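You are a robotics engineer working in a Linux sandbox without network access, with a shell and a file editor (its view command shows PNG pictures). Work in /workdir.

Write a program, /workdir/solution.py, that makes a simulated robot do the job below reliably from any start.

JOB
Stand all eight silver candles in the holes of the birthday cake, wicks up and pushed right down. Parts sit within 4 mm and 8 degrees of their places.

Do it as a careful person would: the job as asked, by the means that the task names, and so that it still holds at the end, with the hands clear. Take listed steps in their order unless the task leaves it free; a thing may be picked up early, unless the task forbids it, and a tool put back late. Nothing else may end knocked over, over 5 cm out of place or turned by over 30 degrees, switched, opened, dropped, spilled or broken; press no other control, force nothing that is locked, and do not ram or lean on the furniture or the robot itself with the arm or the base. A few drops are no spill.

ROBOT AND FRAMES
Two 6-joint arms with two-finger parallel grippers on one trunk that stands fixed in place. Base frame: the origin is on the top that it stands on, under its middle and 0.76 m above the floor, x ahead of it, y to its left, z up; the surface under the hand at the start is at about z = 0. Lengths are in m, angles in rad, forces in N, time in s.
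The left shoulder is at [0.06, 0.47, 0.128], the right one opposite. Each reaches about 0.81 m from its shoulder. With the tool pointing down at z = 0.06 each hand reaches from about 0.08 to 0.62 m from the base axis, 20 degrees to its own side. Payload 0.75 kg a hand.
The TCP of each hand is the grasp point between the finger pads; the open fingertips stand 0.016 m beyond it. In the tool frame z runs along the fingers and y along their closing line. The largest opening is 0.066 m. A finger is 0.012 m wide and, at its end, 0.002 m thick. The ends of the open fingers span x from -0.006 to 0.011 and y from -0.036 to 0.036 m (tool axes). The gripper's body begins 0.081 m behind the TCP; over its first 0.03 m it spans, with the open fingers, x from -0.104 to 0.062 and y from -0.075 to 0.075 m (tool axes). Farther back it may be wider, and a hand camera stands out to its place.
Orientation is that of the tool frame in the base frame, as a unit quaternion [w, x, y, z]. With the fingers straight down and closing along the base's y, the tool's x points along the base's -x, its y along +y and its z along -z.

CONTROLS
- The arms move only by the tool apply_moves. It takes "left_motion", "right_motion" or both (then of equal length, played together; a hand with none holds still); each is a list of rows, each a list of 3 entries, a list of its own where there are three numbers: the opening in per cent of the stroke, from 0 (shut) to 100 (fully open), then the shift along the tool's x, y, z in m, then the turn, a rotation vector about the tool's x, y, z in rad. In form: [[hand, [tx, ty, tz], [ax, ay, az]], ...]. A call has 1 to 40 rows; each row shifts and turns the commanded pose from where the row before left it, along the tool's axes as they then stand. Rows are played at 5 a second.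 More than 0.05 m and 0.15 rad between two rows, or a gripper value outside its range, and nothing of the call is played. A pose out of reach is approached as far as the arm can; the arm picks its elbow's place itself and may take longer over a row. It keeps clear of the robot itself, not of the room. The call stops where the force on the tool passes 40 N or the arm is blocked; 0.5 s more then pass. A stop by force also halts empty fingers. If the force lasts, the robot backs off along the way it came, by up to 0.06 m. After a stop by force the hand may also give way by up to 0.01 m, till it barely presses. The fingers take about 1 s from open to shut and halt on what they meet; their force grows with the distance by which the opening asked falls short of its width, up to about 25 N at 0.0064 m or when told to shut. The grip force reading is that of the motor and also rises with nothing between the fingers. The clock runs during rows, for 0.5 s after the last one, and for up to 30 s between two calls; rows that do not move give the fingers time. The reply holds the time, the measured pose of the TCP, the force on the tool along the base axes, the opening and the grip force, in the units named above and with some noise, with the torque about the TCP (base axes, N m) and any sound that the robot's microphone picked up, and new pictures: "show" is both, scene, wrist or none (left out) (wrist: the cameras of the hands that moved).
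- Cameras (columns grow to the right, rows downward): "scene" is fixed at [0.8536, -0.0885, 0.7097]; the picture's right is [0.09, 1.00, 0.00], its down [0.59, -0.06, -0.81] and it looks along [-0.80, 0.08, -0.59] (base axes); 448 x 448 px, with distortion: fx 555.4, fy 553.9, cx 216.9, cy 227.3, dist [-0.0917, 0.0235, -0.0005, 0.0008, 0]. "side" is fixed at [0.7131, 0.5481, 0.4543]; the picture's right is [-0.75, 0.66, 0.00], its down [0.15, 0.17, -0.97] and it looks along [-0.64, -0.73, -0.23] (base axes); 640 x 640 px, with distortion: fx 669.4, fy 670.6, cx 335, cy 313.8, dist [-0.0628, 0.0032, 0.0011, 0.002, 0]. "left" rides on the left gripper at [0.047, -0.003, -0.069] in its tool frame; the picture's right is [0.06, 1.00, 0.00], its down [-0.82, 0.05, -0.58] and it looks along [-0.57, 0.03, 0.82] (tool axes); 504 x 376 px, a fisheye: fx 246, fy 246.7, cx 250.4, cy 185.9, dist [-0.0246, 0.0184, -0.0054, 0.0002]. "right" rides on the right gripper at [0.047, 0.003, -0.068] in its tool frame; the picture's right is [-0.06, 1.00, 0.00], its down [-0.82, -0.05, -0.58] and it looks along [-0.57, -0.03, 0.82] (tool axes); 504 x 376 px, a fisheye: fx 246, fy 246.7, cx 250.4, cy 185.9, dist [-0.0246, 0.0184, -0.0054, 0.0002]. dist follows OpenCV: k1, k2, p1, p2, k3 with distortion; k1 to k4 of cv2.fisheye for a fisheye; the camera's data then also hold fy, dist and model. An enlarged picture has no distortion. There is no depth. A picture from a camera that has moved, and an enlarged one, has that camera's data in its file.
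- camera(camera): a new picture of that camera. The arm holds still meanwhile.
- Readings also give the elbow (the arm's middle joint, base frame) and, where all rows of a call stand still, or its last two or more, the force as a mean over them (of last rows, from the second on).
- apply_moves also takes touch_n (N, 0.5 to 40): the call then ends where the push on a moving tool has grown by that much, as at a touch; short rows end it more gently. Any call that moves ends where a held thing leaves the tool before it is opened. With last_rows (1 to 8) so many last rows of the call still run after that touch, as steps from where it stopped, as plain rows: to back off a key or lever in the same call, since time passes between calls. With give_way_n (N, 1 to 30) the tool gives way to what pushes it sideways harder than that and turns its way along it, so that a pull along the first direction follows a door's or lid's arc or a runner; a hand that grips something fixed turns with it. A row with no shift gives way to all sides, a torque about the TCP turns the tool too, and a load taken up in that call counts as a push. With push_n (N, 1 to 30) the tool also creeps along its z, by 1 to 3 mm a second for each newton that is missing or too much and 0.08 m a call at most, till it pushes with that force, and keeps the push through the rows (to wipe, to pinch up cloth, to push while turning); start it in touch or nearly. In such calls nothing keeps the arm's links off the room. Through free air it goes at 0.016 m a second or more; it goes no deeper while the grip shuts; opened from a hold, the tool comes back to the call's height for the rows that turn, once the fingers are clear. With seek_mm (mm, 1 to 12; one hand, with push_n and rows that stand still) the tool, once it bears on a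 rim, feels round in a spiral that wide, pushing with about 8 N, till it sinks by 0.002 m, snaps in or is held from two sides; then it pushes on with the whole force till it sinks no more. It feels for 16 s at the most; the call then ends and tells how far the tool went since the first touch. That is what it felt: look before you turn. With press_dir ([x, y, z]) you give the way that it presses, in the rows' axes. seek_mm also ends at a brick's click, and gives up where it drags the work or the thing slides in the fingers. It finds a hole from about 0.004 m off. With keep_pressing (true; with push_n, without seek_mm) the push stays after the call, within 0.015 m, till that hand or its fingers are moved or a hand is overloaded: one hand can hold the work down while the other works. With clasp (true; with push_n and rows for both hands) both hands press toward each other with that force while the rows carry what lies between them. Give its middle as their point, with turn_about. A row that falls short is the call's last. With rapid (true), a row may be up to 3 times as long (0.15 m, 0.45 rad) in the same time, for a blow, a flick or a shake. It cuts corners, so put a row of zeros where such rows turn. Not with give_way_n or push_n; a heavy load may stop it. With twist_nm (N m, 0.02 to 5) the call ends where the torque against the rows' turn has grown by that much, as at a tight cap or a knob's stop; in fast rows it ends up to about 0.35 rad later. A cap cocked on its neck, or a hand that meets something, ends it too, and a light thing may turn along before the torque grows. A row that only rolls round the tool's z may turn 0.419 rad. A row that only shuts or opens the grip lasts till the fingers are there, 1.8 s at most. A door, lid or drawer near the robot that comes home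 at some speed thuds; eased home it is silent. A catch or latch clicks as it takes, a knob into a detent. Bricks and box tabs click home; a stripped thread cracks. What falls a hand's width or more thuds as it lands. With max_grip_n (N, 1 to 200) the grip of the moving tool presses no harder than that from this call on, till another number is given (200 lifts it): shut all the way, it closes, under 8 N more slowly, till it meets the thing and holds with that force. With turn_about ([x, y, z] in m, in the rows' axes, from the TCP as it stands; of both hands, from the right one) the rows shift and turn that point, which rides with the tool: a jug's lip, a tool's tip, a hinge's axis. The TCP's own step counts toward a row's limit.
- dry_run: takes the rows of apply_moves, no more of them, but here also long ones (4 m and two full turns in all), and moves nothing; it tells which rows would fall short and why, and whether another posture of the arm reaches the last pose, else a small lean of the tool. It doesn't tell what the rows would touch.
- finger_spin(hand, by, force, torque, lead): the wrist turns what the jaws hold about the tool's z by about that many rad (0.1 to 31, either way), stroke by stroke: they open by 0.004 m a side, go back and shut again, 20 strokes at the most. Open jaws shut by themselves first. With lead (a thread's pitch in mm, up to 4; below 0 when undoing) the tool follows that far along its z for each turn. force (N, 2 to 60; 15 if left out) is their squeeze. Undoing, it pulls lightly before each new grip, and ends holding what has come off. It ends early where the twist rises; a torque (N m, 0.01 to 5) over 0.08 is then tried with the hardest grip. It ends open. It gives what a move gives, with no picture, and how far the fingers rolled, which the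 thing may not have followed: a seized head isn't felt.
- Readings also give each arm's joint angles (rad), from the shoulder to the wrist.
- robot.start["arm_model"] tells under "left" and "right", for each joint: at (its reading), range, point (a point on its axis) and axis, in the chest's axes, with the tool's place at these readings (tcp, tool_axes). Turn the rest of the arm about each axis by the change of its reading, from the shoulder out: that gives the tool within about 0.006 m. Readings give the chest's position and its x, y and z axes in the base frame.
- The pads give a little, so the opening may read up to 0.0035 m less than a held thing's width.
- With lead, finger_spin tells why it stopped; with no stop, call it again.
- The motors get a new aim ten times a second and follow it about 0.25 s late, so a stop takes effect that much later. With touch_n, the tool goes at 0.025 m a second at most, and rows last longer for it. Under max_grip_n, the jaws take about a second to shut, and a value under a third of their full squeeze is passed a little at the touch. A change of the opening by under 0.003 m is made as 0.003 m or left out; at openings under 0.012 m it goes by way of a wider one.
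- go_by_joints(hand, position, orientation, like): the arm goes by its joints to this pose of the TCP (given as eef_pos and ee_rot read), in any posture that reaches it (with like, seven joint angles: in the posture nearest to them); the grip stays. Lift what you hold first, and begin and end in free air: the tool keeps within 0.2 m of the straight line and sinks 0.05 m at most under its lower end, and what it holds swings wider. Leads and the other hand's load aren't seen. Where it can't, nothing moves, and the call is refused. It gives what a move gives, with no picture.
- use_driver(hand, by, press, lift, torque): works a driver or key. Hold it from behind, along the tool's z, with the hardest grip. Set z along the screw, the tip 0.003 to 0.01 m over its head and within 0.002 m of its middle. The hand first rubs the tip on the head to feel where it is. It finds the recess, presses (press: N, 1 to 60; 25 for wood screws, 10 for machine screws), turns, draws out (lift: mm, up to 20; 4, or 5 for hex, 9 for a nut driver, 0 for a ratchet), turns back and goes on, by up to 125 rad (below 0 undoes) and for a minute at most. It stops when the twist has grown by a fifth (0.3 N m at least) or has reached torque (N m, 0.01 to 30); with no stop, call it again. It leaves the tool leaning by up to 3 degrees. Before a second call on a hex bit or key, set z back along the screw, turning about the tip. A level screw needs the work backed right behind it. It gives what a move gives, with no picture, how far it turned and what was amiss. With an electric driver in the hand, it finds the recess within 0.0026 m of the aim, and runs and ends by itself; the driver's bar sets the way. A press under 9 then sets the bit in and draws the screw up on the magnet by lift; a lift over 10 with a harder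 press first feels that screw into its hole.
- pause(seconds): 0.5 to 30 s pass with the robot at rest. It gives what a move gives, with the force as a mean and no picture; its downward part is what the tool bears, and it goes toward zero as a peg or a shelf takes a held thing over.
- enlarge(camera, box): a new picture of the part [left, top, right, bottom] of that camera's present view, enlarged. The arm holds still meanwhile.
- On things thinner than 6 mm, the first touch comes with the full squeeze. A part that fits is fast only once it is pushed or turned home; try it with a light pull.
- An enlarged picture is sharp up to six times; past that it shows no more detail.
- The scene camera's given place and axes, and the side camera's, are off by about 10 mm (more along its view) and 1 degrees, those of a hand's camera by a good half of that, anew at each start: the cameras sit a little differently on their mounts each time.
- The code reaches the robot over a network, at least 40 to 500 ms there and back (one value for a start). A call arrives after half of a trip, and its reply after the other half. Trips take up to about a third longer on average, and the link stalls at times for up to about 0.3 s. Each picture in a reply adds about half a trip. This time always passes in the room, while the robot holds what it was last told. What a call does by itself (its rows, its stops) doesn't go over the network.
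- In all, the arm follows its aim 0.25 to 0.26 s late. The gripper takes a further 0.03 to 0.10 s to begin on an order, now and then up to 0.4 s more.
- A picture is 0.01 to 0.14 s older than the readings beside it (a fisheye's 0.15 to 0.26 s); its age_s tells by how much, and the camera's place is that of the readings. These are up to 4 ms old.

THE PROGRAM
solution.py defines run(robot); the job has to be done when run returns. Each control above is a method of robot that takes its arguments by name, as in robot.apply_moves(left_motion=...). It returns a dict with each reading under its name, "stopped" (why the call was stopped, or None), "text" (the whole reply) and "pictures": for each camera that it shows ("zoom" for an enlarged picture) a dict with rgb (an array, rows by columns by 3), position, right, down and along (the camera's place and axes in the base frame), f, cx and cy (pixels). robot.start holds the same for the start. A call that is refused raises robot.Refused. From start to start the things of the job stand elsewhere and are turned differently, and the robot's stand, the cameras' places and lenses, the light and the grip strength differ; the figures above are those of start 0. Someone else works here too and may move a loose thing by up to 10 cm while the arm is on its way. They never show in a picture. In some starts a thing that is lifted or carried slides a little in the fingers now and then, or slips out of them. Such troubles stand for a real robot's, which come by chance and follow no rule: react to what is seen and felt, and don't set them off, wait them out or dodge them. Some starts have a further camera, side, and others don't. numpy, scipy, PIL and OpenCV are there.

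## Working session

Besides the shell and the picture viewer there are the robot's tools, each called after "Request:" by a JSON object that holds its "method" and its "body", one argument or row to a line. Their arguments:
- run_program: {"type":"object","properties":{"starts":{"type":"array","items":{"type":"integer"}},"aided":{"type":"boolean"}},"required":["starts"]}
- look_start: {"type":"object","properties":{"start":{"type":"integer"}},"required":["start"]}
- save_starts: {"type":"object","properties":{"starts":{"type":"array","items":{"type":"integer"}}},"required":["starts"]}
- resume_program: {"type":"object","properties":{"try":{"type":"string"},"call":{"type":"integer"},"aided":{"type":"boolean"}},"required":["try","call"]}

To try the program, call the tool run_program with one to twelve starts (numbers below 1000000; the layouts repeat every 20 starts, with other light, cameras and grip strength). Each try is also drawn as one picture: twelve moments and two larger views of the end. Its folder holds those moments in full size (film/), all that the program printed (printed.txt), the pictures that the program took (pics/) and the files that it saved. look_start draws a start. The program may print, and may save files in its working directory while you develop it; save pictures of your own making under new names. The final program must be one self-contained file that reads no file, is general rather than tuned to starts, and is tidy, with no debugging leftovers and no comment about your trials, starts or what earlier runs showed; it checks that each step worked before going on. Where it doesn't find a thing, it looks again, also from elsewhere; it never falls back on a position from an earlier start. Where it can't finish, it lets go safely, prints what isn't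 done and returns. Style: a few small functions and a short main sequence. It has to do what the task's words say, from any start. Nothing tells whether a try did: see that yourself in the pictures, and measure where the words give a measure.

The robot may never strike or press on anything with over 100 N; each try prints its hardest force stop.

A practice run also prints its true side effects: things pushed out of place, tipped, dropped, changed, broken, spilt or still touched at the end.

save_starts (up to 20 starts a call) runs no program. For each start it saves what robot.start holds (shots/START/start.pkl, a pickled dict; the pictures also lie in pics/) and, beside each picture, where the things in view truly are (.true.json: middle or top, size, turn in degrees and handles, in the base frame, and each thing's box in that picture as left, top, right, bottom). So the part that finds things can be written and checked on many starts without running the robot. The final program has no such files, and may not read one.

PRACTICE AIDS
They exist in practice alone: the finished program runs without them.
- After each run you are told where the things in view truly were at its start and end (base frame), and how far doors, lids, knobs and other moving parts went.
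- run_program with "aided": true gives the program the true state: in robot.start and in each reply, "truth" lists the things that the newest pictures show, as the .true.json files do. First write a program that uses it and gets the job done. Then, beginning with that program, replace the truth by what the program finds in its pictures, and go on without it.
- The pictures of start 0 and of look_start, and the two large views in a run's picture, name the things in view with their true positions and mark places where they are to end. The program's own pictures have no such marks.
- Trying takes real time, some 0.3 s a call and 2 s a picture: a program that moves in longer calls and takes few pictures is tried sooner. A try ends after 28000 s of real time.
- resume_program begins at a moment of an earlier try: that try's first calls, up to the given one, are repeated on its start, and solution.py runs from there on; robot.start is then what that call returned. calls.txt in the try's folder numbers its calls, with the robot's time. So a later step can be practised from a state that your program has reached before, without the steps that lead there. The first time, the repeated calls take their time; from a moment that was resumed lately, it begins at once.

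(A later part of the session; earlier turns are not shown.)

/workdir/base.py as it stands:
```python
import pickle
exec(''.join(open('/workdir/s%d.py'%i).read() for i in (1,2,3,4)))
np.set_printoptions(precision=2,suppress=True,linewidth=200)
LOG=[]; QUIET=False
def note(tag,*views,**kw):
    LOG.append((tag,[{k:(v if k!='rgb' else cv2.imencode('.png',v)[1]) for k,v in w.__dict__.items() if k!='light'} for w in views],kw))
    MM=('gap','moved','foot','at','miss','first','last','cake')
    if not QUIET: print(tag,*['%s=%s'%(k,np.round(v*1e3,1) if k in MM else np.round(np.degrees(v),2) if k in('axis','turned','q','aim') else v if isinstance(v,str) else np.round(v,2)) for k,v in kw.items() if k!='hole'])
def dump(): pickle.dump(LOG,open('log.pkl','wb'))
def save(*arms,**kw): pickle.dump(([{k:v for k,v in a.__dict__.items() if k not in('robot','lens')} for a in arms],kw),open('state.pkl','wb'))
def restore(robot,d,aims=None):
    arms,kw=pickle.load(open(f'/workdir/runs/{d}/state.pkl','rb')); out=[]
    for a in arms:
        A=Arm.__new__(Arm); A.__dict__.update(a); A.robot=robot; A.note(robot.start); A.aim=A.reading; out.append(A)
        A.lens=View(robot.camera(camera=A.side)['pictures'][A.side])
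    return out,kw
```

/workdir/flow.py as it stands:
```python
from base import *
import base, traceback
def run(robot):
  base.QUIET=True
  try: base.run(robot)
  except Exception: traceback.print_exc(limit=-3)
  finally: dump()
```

```bash
cd /workdir && ls && wc -l s1.py s2.py s3.py s4.py base.py flow.py solution.py
```

```text
__pycache__
an1.py
an1_0.pkl
an1_12.pkl
an1_9.pkl
an2.py
ba.pkl
ba0.py
ba1.py
ba2.py
ba3.py
ba4.pkl
ba4.py
bak
base.py
cake.py
clear.py
core.py
dev.py
dev2.py
fake.py
flow.py
flow_full.py
flow_run.py
kin.py
ld.py
lib.py
mont.py
pearls.txt
pics
plog.py
plot.py
rep.py
runs
s1.py
s2.py
s2_old.py
s3.py
s3_old.py
s4.py
s4_old.py
shots
solution.py
start0
t1.py
t10.py
t11.py
t12.py
t13.py
t14.py
t15.py
t16.py
t17.py
t18.py
t19.py
t2.py
t20.py
t21.py
t22.py
t23.py
t3.py
t4.py
t5.py
t6.py
t7.py
t8.py
t9.py
tplan.py
views.pkl
vis.py
viz
  293 s1.py
  184 s2.py
  115 s3.py
  299 s4.py
   16 base.py
    7 flow.py
    3 solution.py
  917 total
```

```bash
cd /workdir && cat s1.py
```

```text
import cv2
import numpy as np
from numpy.linalg import inv, norm
from scipy import ndimage
from scipy.optimize import least_squares
from scipy.spatial import cKDTree
from scipy.spatial.transform import Rotation

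X, Y, Z = np.eye(3)

# The cake's shape, in mm from the point on the table under its middle: sugar pearls (x, y, radius), holes, wire picks.
SUGAR = np.array([
    (-52.3, -91.4, 1.9), (-30.6, -100.2, 1.7), (-25.4, -87.3, 2.4), (-28.7, -99.6, 2.0), (-19.9, -89.7, 3.4),
    (-19.5, -98.4, 2.8), (-6.6, -100.1, 2.9), (-6.7, -103.2, 1.9), (-5.1, -94.4, 2.3), (6.9, -99.7, 1.8),
    (17.1, -93.8, 3.2), (21.0, -91.7, 2.2), (30.3, -96.9, 2.5), (28.9, -92.3, 3.4), (42.9, -89.5, 3.4),
    (41.0, -80.8, 2.6), (53.5, -88.4, 3.0), (62.4, -77.4, 3.3), (57.9, -67.8, 3.1), (63.9, -61.9, 1.9),
    (67.6, -64.1, 2.0), (80.4, -51.5, 1.8), (94.4, -28.2, 2.9), (98.0, -18.7, 3.4), (94.8, 28.1, 1.9),
    (82.4, 29.5, 3.3), (86.9, 46.6, 1.7), (82.2, 49.2, 2.9), (79.3, 63.7, 3.2), (68.2, 60.2, 3.2),
    (70.0, 62.8, 2.5), (52.8, 73.4, 1.9), (48.9, 75.5, 1.8), (39.6, 84.6, 2.5), (34.2, 82.8, 2.2),
    (37.0, 93.6, 1.6), (23.8, 96.3, 1.7), (21.7, 99.6, 2.3), (12.3, 98.9, 2.0), (8.2, 87.9, 3.2), (7.5, 90.0, 3.2),
    (-4.5, 89.4, 3.0), (-6.8, 100.6, 1.6), (-13.4, 98.1, 2.2), (-12.9, 90.3, 2.9), (-17.7, 96.9, 2.5),
    (-21.4, 87.2, 3.2), (-37.7, 87.1, 2.8)]) / 1000
PEARLS, PEARL_RADII = SUGAR * [1, 1, 0] + 0.19285 * Z, SUGAR[:, 2]
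HOLES = np.array([(49.2, -68.2, 191), (0, 80.2, 191), (0.9, -80.4, 191), (-41.8, 67.9, 191), (-41.6, -0.3, 191),
                  (-41.5, -68.2, 191), (-73.8, 34.6, 191), (-73.5, -35.4, 191)]) / 1000
WIRES = [[(24.4, v - 3, z) for v, z in ((-12, 191), (-18, 235), (-33, 271), (-47, 293), (-62, 309), (-88, 320), (-102, 317), (-113, 302), (-117, 286), (-117, 250))],
         [(24.4, v - 3, z) for v, z in ((26, 191), (32, 235), (47, 265), (70, 292), (94, 307), (120, 307), (131, 302), (139, 282), (139, 241))],
         [(u, 1, z) for u, z in ((57, 191), (60, 240), (68, 290), (83, 330), (98, 340), (113, 335), (121, 310), (121, 275))]]
LENGTH, RADIUS, RACK_FLOOR, RACK_TOP, DEPTH, GRIP = 0.1198, 0.00275, 0.008, 0.032, 0.026, 0.063
RING, PITCH = 0.22, 0.042


def unit(v):
    return v / np.maximum(norm(v, axis=-1, keepdims=True), 1e-12)


def rot(v):
    return cv2.Rodrigues(np.asarray(v, float))[0]


def rotvec(R):
    return Rotation.from_matrix(R).as_rotvec()


def pose(position, R=np.eye(3)):
    T = np.eye(4)
    T[:3, :3], T[:3, 3] = R, position
    return T


def apply(T, points):
    return np.asarray(points) @ T[:3, :3].T + T[:3, 3]


def level(angle):
    return np.stack([np.cos(angle), np.sin(angle), 0 * angle], -1)


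def bearing(v):
    return np.arctan2(v[..., 1], v[..., 0])


def attitude(heading, tilt):
    """Tool axes for fingers that lean out of the vertical by tilt and point along heading."""
    return rot(heading * Z) @ rot((np.pi - tilt) * Y)


def shifted(T, by):
    return pose(T[:3, 3] + by, T[:3, :3])


def line(*corners, gap=0.01):
    """Poses along straight lines from each of some poses to the next."""
    path = []
    for A, B in zip(corners, corners[1:]):
        shift, turn = (B - A)[:3, 3], rotvec(B[:3, :3] @ A[:3, :3].T)
        n = int(max(norm(shift), 0.15 * norm(turn)) / gap) + 1
        path += [pose(A[:3, 3] + k * shift, rot(k * turn) @ A[:3, :3]) for k in np.arange(1, n + 1) / n]
    return path


def dots(corners, gap=0.005):
    return np.vstack([np.linspace(a, b, int(norm(b - a) / gap) + 2) for a, b in zip(corners, corners[1:])])


class View:
    """A hand camera's picture together with the camera's pose T."""

    def __init__(self, picture):
        self.rgb = picture["rgb"]
        self.light = np.sqrt(self.rgb.astype(np.float32) / 255)
        self.f = np.array([picture["f"], picture.get("fy", picture["f"])])
        self.c = np.array([picture["cx"], picture["cy"]])
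        self.lens = [*picture["dist"][::-1], 1] if picture.get("model") == "fisheye" else None
        axes = np.array([picture["right"], picture["down"], picture["along"]]).T
        self.T = pose(picture["position"], rot(rotvec(axes)))

    def project(self, points):
        d = apply(inv(self.T), points)
        if self.lens is None:
            return d[..., :2] / np.maximum(d[..., 2:], 1e-4) * self.f + self.c
        angle = np.arctan2(norm(d[..., :2], axis=-1), d[..., 2])[..., None]
        return unit(d[..., :2]) * angle * np.polyval(self.lens, angle ** 2) * self.f + self.c

    def rays(self, pixels):
        m = (pixels - self.c) / self.f
        if self.lens is None:
            return unit(np.c_[m, np.ones(len(m))])
        angle = size = norm(m, axis=1, keepdims=True)
        for _ in range(5):
            angle = size / np.polyval(self.lens, angle ** 2)
        return np.c_[unit(m) * np.sin(angle), np.cos(angle)]

    def sample(self, points):
        uv = self.project(points).astype(np.float32)
        return cv2.remap(self.light, uv, None, cv2.INTER_LINEAR, borderValue=[np.nan] * 3)


def white_spots(view):
    """Directions and angular radii of the small round white things in a picture."""
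    grey = view.light.min(2)
    scales = np.geomspace(1, 12, 10)
    S = np.array([-s * s * cv2.Laplacian(cv2.GaussianBlur(grey, (0, 0), s), cv2.CV_32F) for s in scales])
    k, y, x = np.nonzero(((S == ndimage.maximum_filter(S, 3)) & (S > 0.08))[:-1, 3:-3, 3:-3])
    n = np.array([[S[k, y + 3 + i, x + 3 + j] for j in (-1, 0, 1)] for i in (-1, 0, 1)])
    gx, gy = (n[1, 2] - n[1, 0]) / 2, (n[2, 1] - n[0, 1]) / 2
    xx, yy = n[1, 2] + n[1, 0] - 2 * n[1, 1], n[2, 1] + n[0, 1] - 2 * n[1, 1]
    xy = (n[2, 2] + n[0, 0] - n[2, 0] - n[0, 2]) / 4
    det = xx * yy - xy * xy
    ok = det > 0.19 * (xx + yy) ** 2
    pixels = np.c_[x, y][ok] + 3 - np.c_[yy * gx - xy * gy, xx * gy - xy * gx][ok] / det[ok, None]
    rays = view.rays(pixels)
    return rays, norm(view.rays(pixels + [1, 0]) - rays, axis=1) * scales[k[ok]] * 1.414


def match_pearls(rays, sizes, guess, trust):
    """Fit a camera's pose in the cake's frame to the middles of the sugar pearls; gives a score and the pose."""
    tree, T = cKDTree(rays), guess
    prior = np.diag([(0.0003 * 0.25 / trust) ** 2] * 3 + [(0.0003 / trust) ** 2] * 3) / 0.2 ** 2
    for slack in (5, 5, 4, 3, 2.5, 2, 1.5, 1.2, 1, 1):
        d = apply(inv(T), PEARLS)
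        far, e = norm(d, axis=1), unit(d)
        gap, j = tree.query(e)
        gap, own = gap * far * 1000, cKDTree(e)
        ok = (gap < slack) & (own.query(rays[j])[1] == np.arange(len(e)))
        ok &= np.abs(np.log(sizes[j] * far / PEARL_RADII)) < 0.6
        if slack < 2:
            ok &= own.query(e, 2)[0][:, 1] * far > 1.6 * PEARL_RADII
        if ok.sum() < 5:
            return 0, guess
        e, w = e[ok], np.repeat(1 / (1 + (2.5 * gap[ok] / slack) ** 2), 3)
        turn, shift = -np.cross(np.eye(3), e[:, None]), (np.eye(3) - e[..., None] * e[:, None]) / far[ok, None, None]
        J = np.concatenate([turn, shift], 2).reshape(-1, 6)
        back = inv(T) @ guess
        x = np.linalg.solve(J.T * w @ J + prior,
                            J.T * w @ (e - rays[j[ok]]).ravel() + prior @ np.r_[rotvec(back[:3, :3]), back[:3, 3]])
        T = T @ pose(x[3:], rot(x[:3]))
    return np.exp(-(gap[ok] / 0.4) ** 2 / 2).sum(), T


def fit_pearls(view, trust):
    """Refine a view's pose in the cake's frame on the rims of the pearls; gives how many whole rims agree."""
    guess, swell, angles = view.T, 0.0, np.radians(np.linspace(-30, 210, 16))[:, None]
    prior = np.diag([(0.00015 / trust) ** 2] * 3 + [(0.0006 / trust) ** 2] * 3 + [4])
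    for slack in np.geomspace(0.0024, 0.0006, 14):
        sight, radii = PEARLS - view.T[:3, 3], PEARL_RADII + swell
        across = unit(np.cross(sight, Z))
        outward = np.cos(angles) * across[:, None] + np.sin(angles) * np.cross(across, unit(sight))[:, None]
        beside = unit(sight[:, None] + (radii[:, None, None] + 0.0006) * outward)
        i, k = np.nonzero((norm(beside[:, :, None] - unit(sight), axis=-1) * norm(sight, axis=1) > radii + 0.0002).all(2))
        outward, steps = outward[i, k], np.linspace(-1, 1, 21) * (slack + 0.0004)
        white = np.nan_to_num(view.sample(PEARLS[i, None] + (radii[i, None] + steps)[..., None] * outward[:, None]).min(2), nan=-1)
        drop, inside = np.maximum(-np.diff(white), 0) ** 3 + 1e-12, white[:, :8].max(1)
        gap = drop @ (steps[1:] + steps[:-1]) / 2 / drop.sum(1)
        w = np.clip((inside - white[:, -8:].min(1) - 0.12) / 0.15, 0, 1) * (white.min(1) >= 0) * (inside > 0.55)
        w = w / (1 + (3 * gap / slack) ** 2)
        J = np.c_[np.cross(outward, sight[i]), -outward, np.ones(len(i))]
        back = np.r_[rotvec(guess[:3, :3] @ view.T[:3, :3].T), (guess - view.T)[:3, 3], -swell]
        x = np.linalg.solve(J.T * w @ J + prior, J.T * w @ gap + prior @ back)
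        view.T, swell = pose(view.T[:3, 3] + x[3:6], rot(x[:3]) @ view.T[:3, :3]), swell + x[6]
    return w[np.abs(gap) < 0.0003].sum() / len(angles)


def find_cake(view):
    """Search a picture for the pattern of pearls; gives a match score and the camera's pose in the cake's frame."""
    rays, sizes = white_spots(view)
    d, height = rays @ view.T[:3, :3].T, view.T[2, 3] - PEARLS[:, 2].mean()
    far = height / np.maximum(-d[:, 2], 1e-3)
    spots = (d @ [1, 1j, 0] * far)[(far * sizes > 0.001) & (far * sizes < 0.005) & (far < 0.5)]
    if len(spots) < 8:
        return 0, view.T
    def cell(z):
        return tuple(np.clip(part * 1000 + 500.5, 0, 999).astype(int) for part in (z.real, z.imag))
    empty = np.ones((1000, 1000), np.uint8)
    empty[cell(spots)] = 0
    near = np.exp(-(cv2.distanceTransform(empty, cv2.DIST_L2, 3) / 3) ** 2) + 0.1
    near = np.maximum(np.log(near / cv2.blur(near, (25, 25))), -0.3)
    pearls, (i, j), guesses = PEARLS @ [1, 1j, 0], np.nonzero(~np.eye(len(spots), dtype=bool)), []
    pairs = np.random.default_rng(0).choice(pearls, (150, 2))
    for a, b in pairs[np.abs(pairs[:, 0] - pairs[:, 1]) > 0.07][:60]:
        scale = (spots[i] - spots[j]) / (a - b)
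        ok = np.abs(np.log(np.abs(scale) + 1e-9)) < 0.2
        scale, centre = scale[ok], spots[i[ok]] - scale[ok] * a
        votes = near[cell(scale[:, None] * pearls + centre[:, None])].sum(1)
        guesses += [(votes[k], scale[k], -centre[k] / scale[k]) for k in np.argsort(-votes)[:2]]
    fits = [match_pearls(rays, sizes, pose([at.real, at.imag, view.T[2, 3] - height + height / abs(scale)],
                                         rot(-np.angle(scale) * Z) @ view.T[:3, :3]), 0.03)
            for _, scale, at in sorted(guesses, key=lambda g: -g[0])[:25]]
    return max(fits, key=lambda fit: fit[0], default=(0, view.T))


def greyness(view, spots):
    """How clearly an upright candle shows at each spot of the table, as a grey line against the wood."""
    centres = spots[:, None] + np.arange(0.036, 0.12, 0.007)[:, None] * Z
    sight = centres - view.T[:3, 3]
    side = unit(np.cross(Z, sight)) * (RADIUS + 1.5 * norm(sight, axis=-1, keepdims=True) / view.f[0])
    left, middle, right = (c[..., 2] / (c.sum(-1) + 0.1) for c in (view.sample(centres + k * side) for k in (-1, 0, 1)))
    return np.clip(np.nan_to_num(middle - np.maximum(left, right)) / 0.03, -0.3, 1).mean(1)


def find_row(views, count):
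    """The best fitting row of upright candles, from right to left, and the score of each."""
    cell, corner = 0.0015, np.array([0.02, -0.36, 0])
    grid = corner + cell * np.stack([*np.mgrid[:270, :480], np.zeros((270, 480))], -1)
    votes = ndimage.gaussian_filter(sum(np.array([greyness(view, line) for line in grid]) for view in views), 0.6)
    fits = []
    for angle in np.radians(np.arange(40, 140, 0.4)):
        steps = np.rint(np.outer(np.arange(count) * PITCH / cell, level(angle)[:2])).astype(int)
        total = sum(np.roll(votes, -step, (0, 1)) for step in steps)
        first = np.unravel_index(total.argmax(), total.shape)
        fits.append((total.max(), angle, first, votes[tuple(((first + steps) % votes.shape).T)]))
    _, angle, first, scores = max(fits, key=lambda fit: fit[0])
    return grid[first] + np.outer(np.arange(count) * PITCH, level(angle)), scores


def outline(view, centres, axis, radius=RADIUS):
    """How clearly both edges of a rod show at each of a grid of centres, whose first index runs along the rod."""
    sight = centres - view.T[:3, 3]
    side, pixel = unit(np.cross(axis, sight)), np.maximum(0.7 * norm(sight, axis=-1, keepdims=True) / view.f[0], 0.0002)
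    edges = []
    for r in (-radius, radius):
        step = view.sample(centres + (r + pixel) * side) - view.sample(centres + (r - pixel) * side)
        edges.append(norm(ndimage.uniform_filter1d(np.nan_to_num(step), 5, axis=0), axis=-1))
    left, right = (edge / (edge + 0.08) for edge in edges)
    return np.sqrt(left * right)


def trace(view, foot, axis, span, slack):
    """Find a candle near a guessed line: the side direction, the sideways gaps at both ends of span, and a score."""
    side = unit(np.cross(axis, foot - view.T[:3, 3]))
    along, beside = np.arange(*span, 0.001), np.linspace(-slack, slack, 61)
    shown = outline(view, foot + along[:, None, None] * axis + beside[:, None] * side, axis)
    ends = np.mgrid[:61, :61]
    scores = shown[np.arange(len(along))[:, None, None], np.linspace(*ends, len(along)).round().astype(int)].mean(0)
    best = np.unravel_index(scores.argmax(), scores.shape)
    return side, beside[list(best)], scores.max()


def measure(views, foot, axis, span=(0.004, 0.108), slacks=(0.012, 0.003, 0.001)):
    """Refine a candle's line on two views; gives its foot, its axis and the weaker view's score."""
    for slack in slacks:
        sides, gaps, scores = zip(*(trace(view, foot, axis, span, slack) for view in views))
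        low, high = foot + np.outer(span, axis) + np.linalg.lstsq(np.array(sides), np.array(gaps), rcond=0.1)[0].T
        axis = unit(high - low)
        foot = low - span[0] * axis
    return foot, axis, scores


def find_foot(views, foot, axis, reach):
    """How far a candle's lower end lies above its expected place on the candle's line, and how clearly it shows."""
    along, arc, score = np.arange(-reach - 0.008, reach + 0.008, 0.0002)[:, None, None], np.linspace(-0.9, 0.9, 7)[:, None], 0
    for view in views:
        side = unit(np.cross(axis, foot - view.T[:3, 3]))
        rim = foot + along * axis + 0.0023 * (np.sin(arc) * side + np.cos(arc) * np.cross(axis, side))
        step = np.nan_to_num(view.sample(rim + 0.0005 * axis) - view.sample(rim - 0.0005 * axis)).mean(1)
        end = np.maximum(step @ [-0.5, 0.3, 1], 0) + 0.3 * norm(step, axis=1)
        flanks = np.correlate(outline(view, foot + along * axis, axis)[:, 0], np.sign(np.arange(-40, 41)) / 40)
        score = score + (end / (end + 0.08))[40:-40] + 2 * flanks
    return along[40 + score.argmax(), 0, 0], score.max() / len(views)


def find_top(view, foot, axis, reach):
    """How far a candle's wax tip lies beyond its expected place on the candle's line, and how well its shape matches."""
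    along, beside = np.arange(-reach - 0.012, reach + 0.012, 0.00025), np.linspace(-0.005, 0.005, 41)
    width = np.interp(np.linspace(-12, 12, 97), [-7, 0, 0.3, 9, 9.3], [2.75, 1, 0.5, 0.5, -1]) / 1000
    side, shape, match = unit(np.cross(axis, foot - view.T[:3, 3])), np.float32(np.abs(beside[5:-5]) < width[:, None]), 0
    for shift in (-0.0015, 0, 0.0015):
        strip = view.sample(foot + (LENGTH + along[:, None, None]) * axis + (shift + beside[:, None]) * side)
        contrast = np.nan_to_num(np.minimum(*(norm(strip - strip[:, None, k], axis=-1) for k in (1, -2))))
        match = np.maximum(match, cv2.matchTemplate(contrast / (contrast + 0.05), shape, cv2.TM_CCOEFF_NORMED).max(1))
    return along[48 + match.argmax()], match.max()
```

```bash
cd /workdir && cat s2.py s3.py
```

```text
BOWS = sorted(np.c_[np.mgrid[-2:3, -2:3, -2:3].reshape(3, -1).T * 0.14, np.zeros((125, 3))], key=norm)
POLE = np.vstack([dots([0.025 * d, 0.025 * d + 0.6 * Z], 0.02) for d in level(np.arange(0, 6.3, 0.8))])


class Trouble(Exception):
    """A step did not work."""


class Arm:
    """One arm with its hand camera. Poses given to it and by it are corrected for the errors of its readings.

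    cake is the cake's pose, things are points to keep clear of, hold is the tool's pose in a candle's frame (origin at
    its foot, z toward the wick), and taken is the pose that the held candle was taken from, if there is one.
    """

    def __init__(self, robot, side):
        self.robot, self.side, start = robot, side, robot.start
        model, chest = start["arm_model"][side], pose(start["chest position"], np.transpose(start["chest axes"]))
        points = apply(chest, [*model["point"], model["tcp"]])
        self.shoulder, self.links = points[1], norm(points[[3, 5, 7]] - points[[1, 3, 5]], axis=1)
        self.note(start)
        self.aim, self.opening, self.sag = self.reading, 100.0, np.zeros(6)
        self.lens = View(start["pictures"][side])
        self.mount = inv(self.reading) @ self.lens.T
        self.base, self.offsets, self.seat = np.eye(4), np.zeros(6), self.mount
        self.cake, self.hold, self.taken, self.things = None, None, None, POLE

    def note(self, reply):
        w, *xyz = reply[self.side + "_ee_rot"]
        self.reading = pose(reply[self.side + "_eef_pos"], Rotation.from_quat([*xyz, w]).as_matrix())

    def joints(self, T):
        upper, fore, hand = self.links
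        wrist = T[:3, 3] - hand * T[:3, 2] - self.shoulder
        bend = np.arccos(np.clip((wrist @ wrist - upper ** 2 - fore ** 2) / (2 * upper * fore), -1, 1))
        lean = np.arccos(unit(wrist)[2]) - np.arctan2(fore * np.sin(bend), upper + fore * np.cos(bend))
        M = (rot(bearing(wrist) * Z) @ rot((lean + bend) * Y)).T @ T[:3, :3]
        return np.array([bearing(wrist), lean, bend, bearing(M[:, 2]), np.arccos(M[2, 2]), np.arctan2(M[2, 1], -M[2, 0])])

    def place(self, q):
        upper = rot(q[0] * Z) @ rot(q[1] * Y)
        fore = upper @ rot(q[2] * Y)
        hand = fore @ rot(q[3] * Z) @ rot(q[4] * Y) @ rot(q[5] * Z)
        return pose(self.shoulder + self.links @ [upper[:, 2], fore[:, 2], hand[:, 2]], hand)

    def angles(self, T):
        """The joints' readings at which the tool truly stands at T."""
        return self.joints(inv(self.base) @ T) - self.offsets

    def tool(self, dq=0):
        """Where the tool truly stands, or would stand with the joints turned on by dq."""
        return self.base @ self.place(self.joints(self.reading) + self.offsets + dq)

    def candle(self, dq=0):
        return self.tool(dq) @ inv(self.hold)

    def reaches(self, T, slack=0):
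        """Whether the joints can take a pose with ease, and with the forearm clear of the robot's pole."""
        q, span = np.degrees(self.angles(T)), (apply(T, -self.links[2] * Z) - self.shoulder)[:2]
        nearest = self.shoulder[:2] + span * np.clip(-self.shoulder[:2] @ span / (span @ span), 0, 1)
        return (np.abs(q[2:] - [80, 0, 70, 0]) < np.add([59, 150, 48, 160], slack)).all() and norm(nearest) > 0.085 - slack / 1000

    def room(self, T):
        """How far the hand, and the candle that it may hold, would be from things."""
        free = clearance(self.things, T, self.opening * 0.00066)
        if self.taken is None:
            return free
        local = apply(self.hold @ inv(T), self.things)
        return min(free, norm(local - np.clip(local, 0, 0.127 * Z), axis=1).min() - RADIUS)

    def look(self, around=None):
        """A new picture; enlarged round the given points, if any."""
        if around is None:
            view = View(self.robot.camera(camera=self.side)["pictures"][self.side])
        else:
            self.lens.T = self.tool() @ self.seat
            size = np.array(self.lens.rgb.shape[1::-1])
            uv = np.clip(self.lens.project(around), 0, size)
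            half = np.clip(np.ptp(uv, axis=0).max() / 2 + 8, 40, 180)
            middle = np.clip((uv.min(0) + uv.max(0)) / 2, half, size - half)
            box = np.r_[middle - half, middle + half].astype(int).tolist()
            view = View(self.robot.enlarge(camera=self.side, box=box)["pictures"]["zoom"])
        self.reading = view.T @ inv(self.mount)
        view.T = self.tool() @ self.seat
        return view

    def calibrate(self, sights):
        """Fit the joints' offsets, the camera's seat and the lean of the arm's base to sightings of the cake."""
        def parts(x):
            return x[:6], self.mount @ pose(x[9:12], rot(x[6:9])), pose(x[12:15], rot(x[15:]))

        def misfit(x):
            offsets, seat, cake = parts(x)
            gaps = [inv(self.place(self.joints(reading) + offsets) @ seat) @ cake @ seen for reading, seen in sights]
            spread = [0.001, 0.01, 0.01, 0.03, 0.03, 0.05] + [0.008] * 3 + [0.006] * 3 + [9, 9, 0.002, 0.008, 0.008, 99]
            return np.concatenate([x / spread] + [np.r_[gap[:3, 3] / 0.0003, rotvec(gap[:3, :3]) / 0.001] for gap in gaps])
        cake = sights[-1][0] @ self.mount @ inv(sights[-1][1])
        fit = least_squares(misfit, np.r_[np.zeros(12), cake[:3, 3], rotvec(cake[:3, :3])])
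        self.offsets, self.seat, cake = parts(fit.x)
        self.cake = pose(cake[:3, 3] * [1, 1, 0], rot(bearing(cake[:3, 0]) * Z))
        self.base = self.cake @ inv(cake)
        return fit.fun[18:].std()

    def play(self, path):
        rows = []
        for T in path:
            step, self.aim = inv(self.aim) @ T, T
            rows.append([self.opening, step[:3, 3].tolist(), rotvec(step[:3, :3]).tolist()])
        for i in range(0, len(rows), 40):
            reply = self.robot.apply_moves(**{self.side + "_motion": rows[i:i + 40]})
            self.note(reply)
            lag = inv(self.reading) @ path[:i + 40][-1]
            if reply["stopped"] or norm(lag[:3, 3]) > 0.035 or norm(rotvec(lag[:3, :3])) > 0.08:
                self.aim = self.reading
                raise Trouble(f"the {self.side} arm was held up ({reply['stopped']})")

    def friction(self, q):
        """How far each joint's aim must lead it before it moves."""
        reach = self.links[0] * np.sin(q[1]) + self.links[1] * np.sin(q[1] + q[2])
        return np.radians([0.12, 0.1 + 1.3 * reach, 0.45, 0.2, 0.24, 0.12])

    def glide(self, path, step=0.002):
        """Follow poses that lie close together, leading each joint by its sag and by the friction that it meets."""
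        q, aims = self.joints(self.reading), [self.joints(self.aim)]
        for T in path:
            first, q = q, self.angles(T)
            friction = self.friction(q)
            lead = self.sag + np.clip((q - first) / 0.002, -1, 1) * friction
            if np.abs(first + lead - aims[-1]).sum() > 0.004:
                aims += list(np.linspace(aims[-1], first + lead, int(np.abs(first + lead - aims[-1]).sum() / 0.06) + 2)[1:])
            n = int(max(norm((self.place(q) - self.place(first))[:3, 3]) / step, np.abs(q - first).sum() / 0.14)) + 1
            aims += list(np.linspace(first, q, n + 1)[1:] + lead)
        self.play([self.place(aim) for aim in aims[1:] + aims[-1:]])
        now = self.joints(self.reading)
        self.sag += 0.4 * (np.abs(now - first) > 0.003) * np.clip(q - now, -0.01, 0.01)
        self.sag = np.clip(self.sag, aims[-1] - now - 1.3 * friction, aims[-1] - now + 1.3 * friction)

    def go(self, T):
        """Move to a far pose joint by joint, on the flattest bow that keeps clear of things."""
        first, last = self.joints(self.reading), self.angles(T)
        ks = np.linspace(0, 1, int(np.abs(last - first).sum() / 0.1) + 3)[:, None]
        ends, tried = (self.tool(), T), []
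        enough = min(0.03, *(self.room(end) for end in ends)) - 0.003
        for bow in BOWS:
            path = [self.tool(dq) for dq in ks * (last - first) + np.sin(np.pi * ks) * bow][1:]
            low = min(P[2, 3] for P in path) - min(end[2, 3] for end in ends) + 0.05
            tried.append((min(low, *(self.room(P) if self.reaches(P, 6) else -1 for P in path)) - 0.005 * norm(bow), path))
            if tried[-1][0] > enough:
                break
        room, path = max(tried, key=lambda option: option[0])
        note("go", side=self.side, room=room * 1000, enough=enough * 1000, bows=len(tried))
        self.glide(path, 0.03)

    def slide(self, *corners):
        """Move slowly along straight lines through some poses."""
        self.glide(line(self.tool(), *corners), 0.011)

    def settle(self, T, within=0.0015):
        """Move to a nearby pose and correct the landing."""
        self.slide(T)
        for _ in range(4):
            if norm((T - self.tool())[:3, 3]) > within:
                self.glide([T])

    def steer(self, candle):
        """Bring the held candle near a pose close by; joints that would stick and slip for little gain stay still."""
        def gap(T, dq=0):
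            return (np.c_[T[:3, 3], 0.015 * T[:3, 2]] - self.candle(dq)[:3, [3, 2]] * [1, 0.015]).ravel()
        J = np.array([gap(candle) - gap(candle, dq) for dq in 1e-4 * np.eye(6)]).T / 1e-4
        scatter, options = 0.5 * self.friction(self.joints(self.reading)) * norm(J, axis=0), []
        for used in np.ndindex(*[2] * 6):
            K = J * used
            dq = np.linalg.solve(K.T @ K + 0.01 ** 2 * np.eye(6), K.T @ gap(candle))
            options.append((norm(np.r_[gap(candle, dq), scatter * used, 0.01 * dq]), dq))
        self.glide([self.tool(min(options, key=lambda option: option[0])[1])])

    def pause(self):
        self.note(self.robot.pause(seconds=0.5))

    def grip(self, width):
        self.opening = min(100.0, 100 * width / 0.066)
        self.play([self.aim])


def hand_boxes(opening):
    """The hand as boxes in the tool frame: x, y and z ranges."""
    half = opening * 500
    boxes = [((-25, 25), (-75, 75), (-103, -77)), ((-30, 30), (-35, 35), (-240, -95)), ((-104, -20), (-21, 21), (-140, -98)),
             ((20, 64), (-9, 9), (-90, -68)), ((-28, 28), (-half - 28, half + 28), (-78, -44))]
    for z in range(-44, 16, 5):
        x, y = np.interp(z, [-50, -38, 16], [28, 20, 6]), half + np.interp(z, [-60, -35, 16], [28, 25, 2])
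        boxes.append(((-x, x), (-y, y), (z, z + 5)))
    return np.array(boxes) / 1000


def clearance(points, T, opening):
    boxes, local = hand_boxes(opening), apply(inv(T), points)[:, None]
    local = local[norm(local[:, 0] + 0.11 * Z, axis=1) < 0.18]
    return norm(np.maximum(np.maximum(boxes[..., 0] - local, local - boxes[..., 1]), 0), axis=2).min(initial=0.05)


def cake_points(filled):
    """Points on the cake, its stand, its picks and its candles, in the cake's frame."""
    ring = level(np.linspace(0, 2 * np.pi, 100))
    rims = [r * ring + z * Z for r, z in ((0.171, 0.105), (0.15, 0.1), (0.114, 0.15), (0.114, 0.19), (0.09, 0.192), (0.065, 0.192))]
    wires = [dots(np.array(wire) / 1000) for wire in WIRES]
    balls = [wire[-2] + 0.006 * ring[::12] for wire in wires]
    return np.vstack(rims + wires + balls + [dots([hole, hole + 0.1 * Z]) for hole in filled])


def mark_things(arms, filled, row):
    for arm in arms:
        arm.things = np.vstack([POLE, apply(arm.cake, cake_points(filled))] + [dots([spot, spot + 0.135 * Z]) for spot in row])


def rate(arm, poses, opening):
    """Free room round the hand at the tightest of some poses; negative if one is out of reach."""
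    return min(0.016, *(clearance(arm.things, T, opening) for T in poses)) if all(map(arm.reaches, poses)) else -1


# Stages of putting a candle in: how far it leans toward the hand (degrees), and its foot from the hole's mouth (mm)
# toward the hand and upward. The low edge of the leaning foot dips in, is drawn against the rim, and the candle rises.
HOVER = (17.5, -2, 18)
DIP = [(15, -2, 10), (13.5, -2, 5), (12.7, -2, 2), (12, -1.8, -0.4), (11, 1.8, -1.4), (9.5, 0.8, -4.5)]
SINK = [(6.5, 0.2, -8), (2.5, 0, -13), (0, 0, -18), (0, 0, -22)]
BACKED = (3, 25, -10)


class Way:
    """How a hand comes to one hole: along heading, which it has turned to by ease on its way in."""

    def __init__(self, arm, hole, heading, ease):
        self.arm, self.hole, self.heading, self.ease = arm, hole, heading, ease

    def candle(self, lean, back, up):
        foot = self.hole + (up * Z - back * level(self.heading)) / 1000
        return self.arm.cake @ pose(foot, rot(self.heading * Z) @ rot(-np.radians(lean) * Y))

    def tool(self, *stage):
        return self.candle(*stage) @ self.arm.hold

    def outside(self):
        """The pose on the ring round the cake from which the hand comes in."""
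        hover, d = inv(self.arm.cake) @ self.tool(*HOVER), level(self.heading - self.ease)
        at = hover[:3, 3] * [1, 1, 0]
        far = at @ d + np.sqrt((at @ d) ** 2 + RING ** 2 - at @ at)
        return self.arm.cake @ pose(hover[:3, 3] - far * d, rot(-self.ease * Z) @ hover[:3, :3])

    def room(self):
        arm, seated = self.arm, self.tool(*SINK[-1])
        carrying = line(self.tool(*HOVER), self.outside(), gap=0.02) + [self.tool(*stage) for stage in [HOVER] + DIP[1::2] + SINK[::2]]
        room = min(rate(arm, carrying, 0.004), rate(arm, [seated] + line(seated, self.tool(*BACKED), self.outside(), gap=0.02), 0.01))
        swept = np.vstack([apply(T @ inv(arm.hold), dots([0 * Z, 0.127 * Z])) for T in carrying])
        return min(room, cKDTree(arm.things[arm.things[:, 2] > 0.197]).query(swept)[0].min() - 2 * RADIUS)


def plan_place(arm, hole):
    """The roomiest way to a hole, and its room."""
    ways = [Way(arm, hole, heading, ease) for heading in np.radians(np.arange(-20, 131, 3)) for ease in (0, 0.4)]
    way = max(ways, key=lambda way: way.room() - 0.002 * (abs(way.heading - 0.3) + way.ease))
    note("way", room=way.room() * 1000, angles=np.degrees([way.heading, way.ease]))
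    return way, way.room()


def plan_pick(arm, spot, way):
    """Poses from which the hand looks at a candle in the rack, twice, then stands before it and takes it."""
    def option(heading):
        grasp = pose(spot + RACK_FLOOR * Z, rot(heading * Z)) @ arm.hold
        before = shifted(grasp, -0.04 * level(heading))
        above = pose(before[:3, 3] + 0.1 * Z, attitude(heading, 0.8))
        aside = max((shifted(above, k * above[:3, 1]) for k in (-0.05, 0.05)), key=lambda T: rate(arm, [T], 0.025))
        room = min(rate(arm, [aside, above, before, grasp], 0.025), rate(arm, [shifted(grasp, up * Z) for up in (0.06, 0.14)], 0.004))
        q = arm.angles(grasp)
        return room - 0.0005 * np.abs(q - arm.angles(way.outside())).sum() + 0.003 * min(q[4], 0.7), room, [aside, above, before, grasp]
    _, room, poses = max(map(option, np.radians(np.arange(-20, 141, 5))), key=lambda option: option[0])
    note("plan", room=room * 1000, heading=np.degrees(bearing(poses[-1][:3, 2])))
    if room <= 0:
        raise Trouble("a candle is out of reach")
    return poses


def plan_watch(arm, way, filled):
    """Poses, best first, from which the other hand's camera sees a candle over a hole from the side and apart from the rest."""
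    options = []
    for angle in np.radians(np.arange(180, 59, -3)):
        eye = 0.285 * level(angle) + 0.32 * Z
        sight = bearing(way.hole - eye)
        apart = np.abs(bearing(np.reshape(filled, (-1, 3)) - eye) - sight).min(initial=0.06)
        for turn in (0, 0.25, 0.5):
            T = pose(np.zeros(3), attitude(sight - turn, 1.0))
            T = arm.cake @ shifted(T, eye - apply(T, arm.seat[:3, 3]))
            if arm.reaches(T):
                options.append((turn - abs(np.sin(sight - way.heading)) - 15 * apart, T))
                break
    if not options:
        raise Trouble("the left camera cannot get to see a hole")
    return [T for _, T in sorted(options, key=lambda option: option[0])]
```

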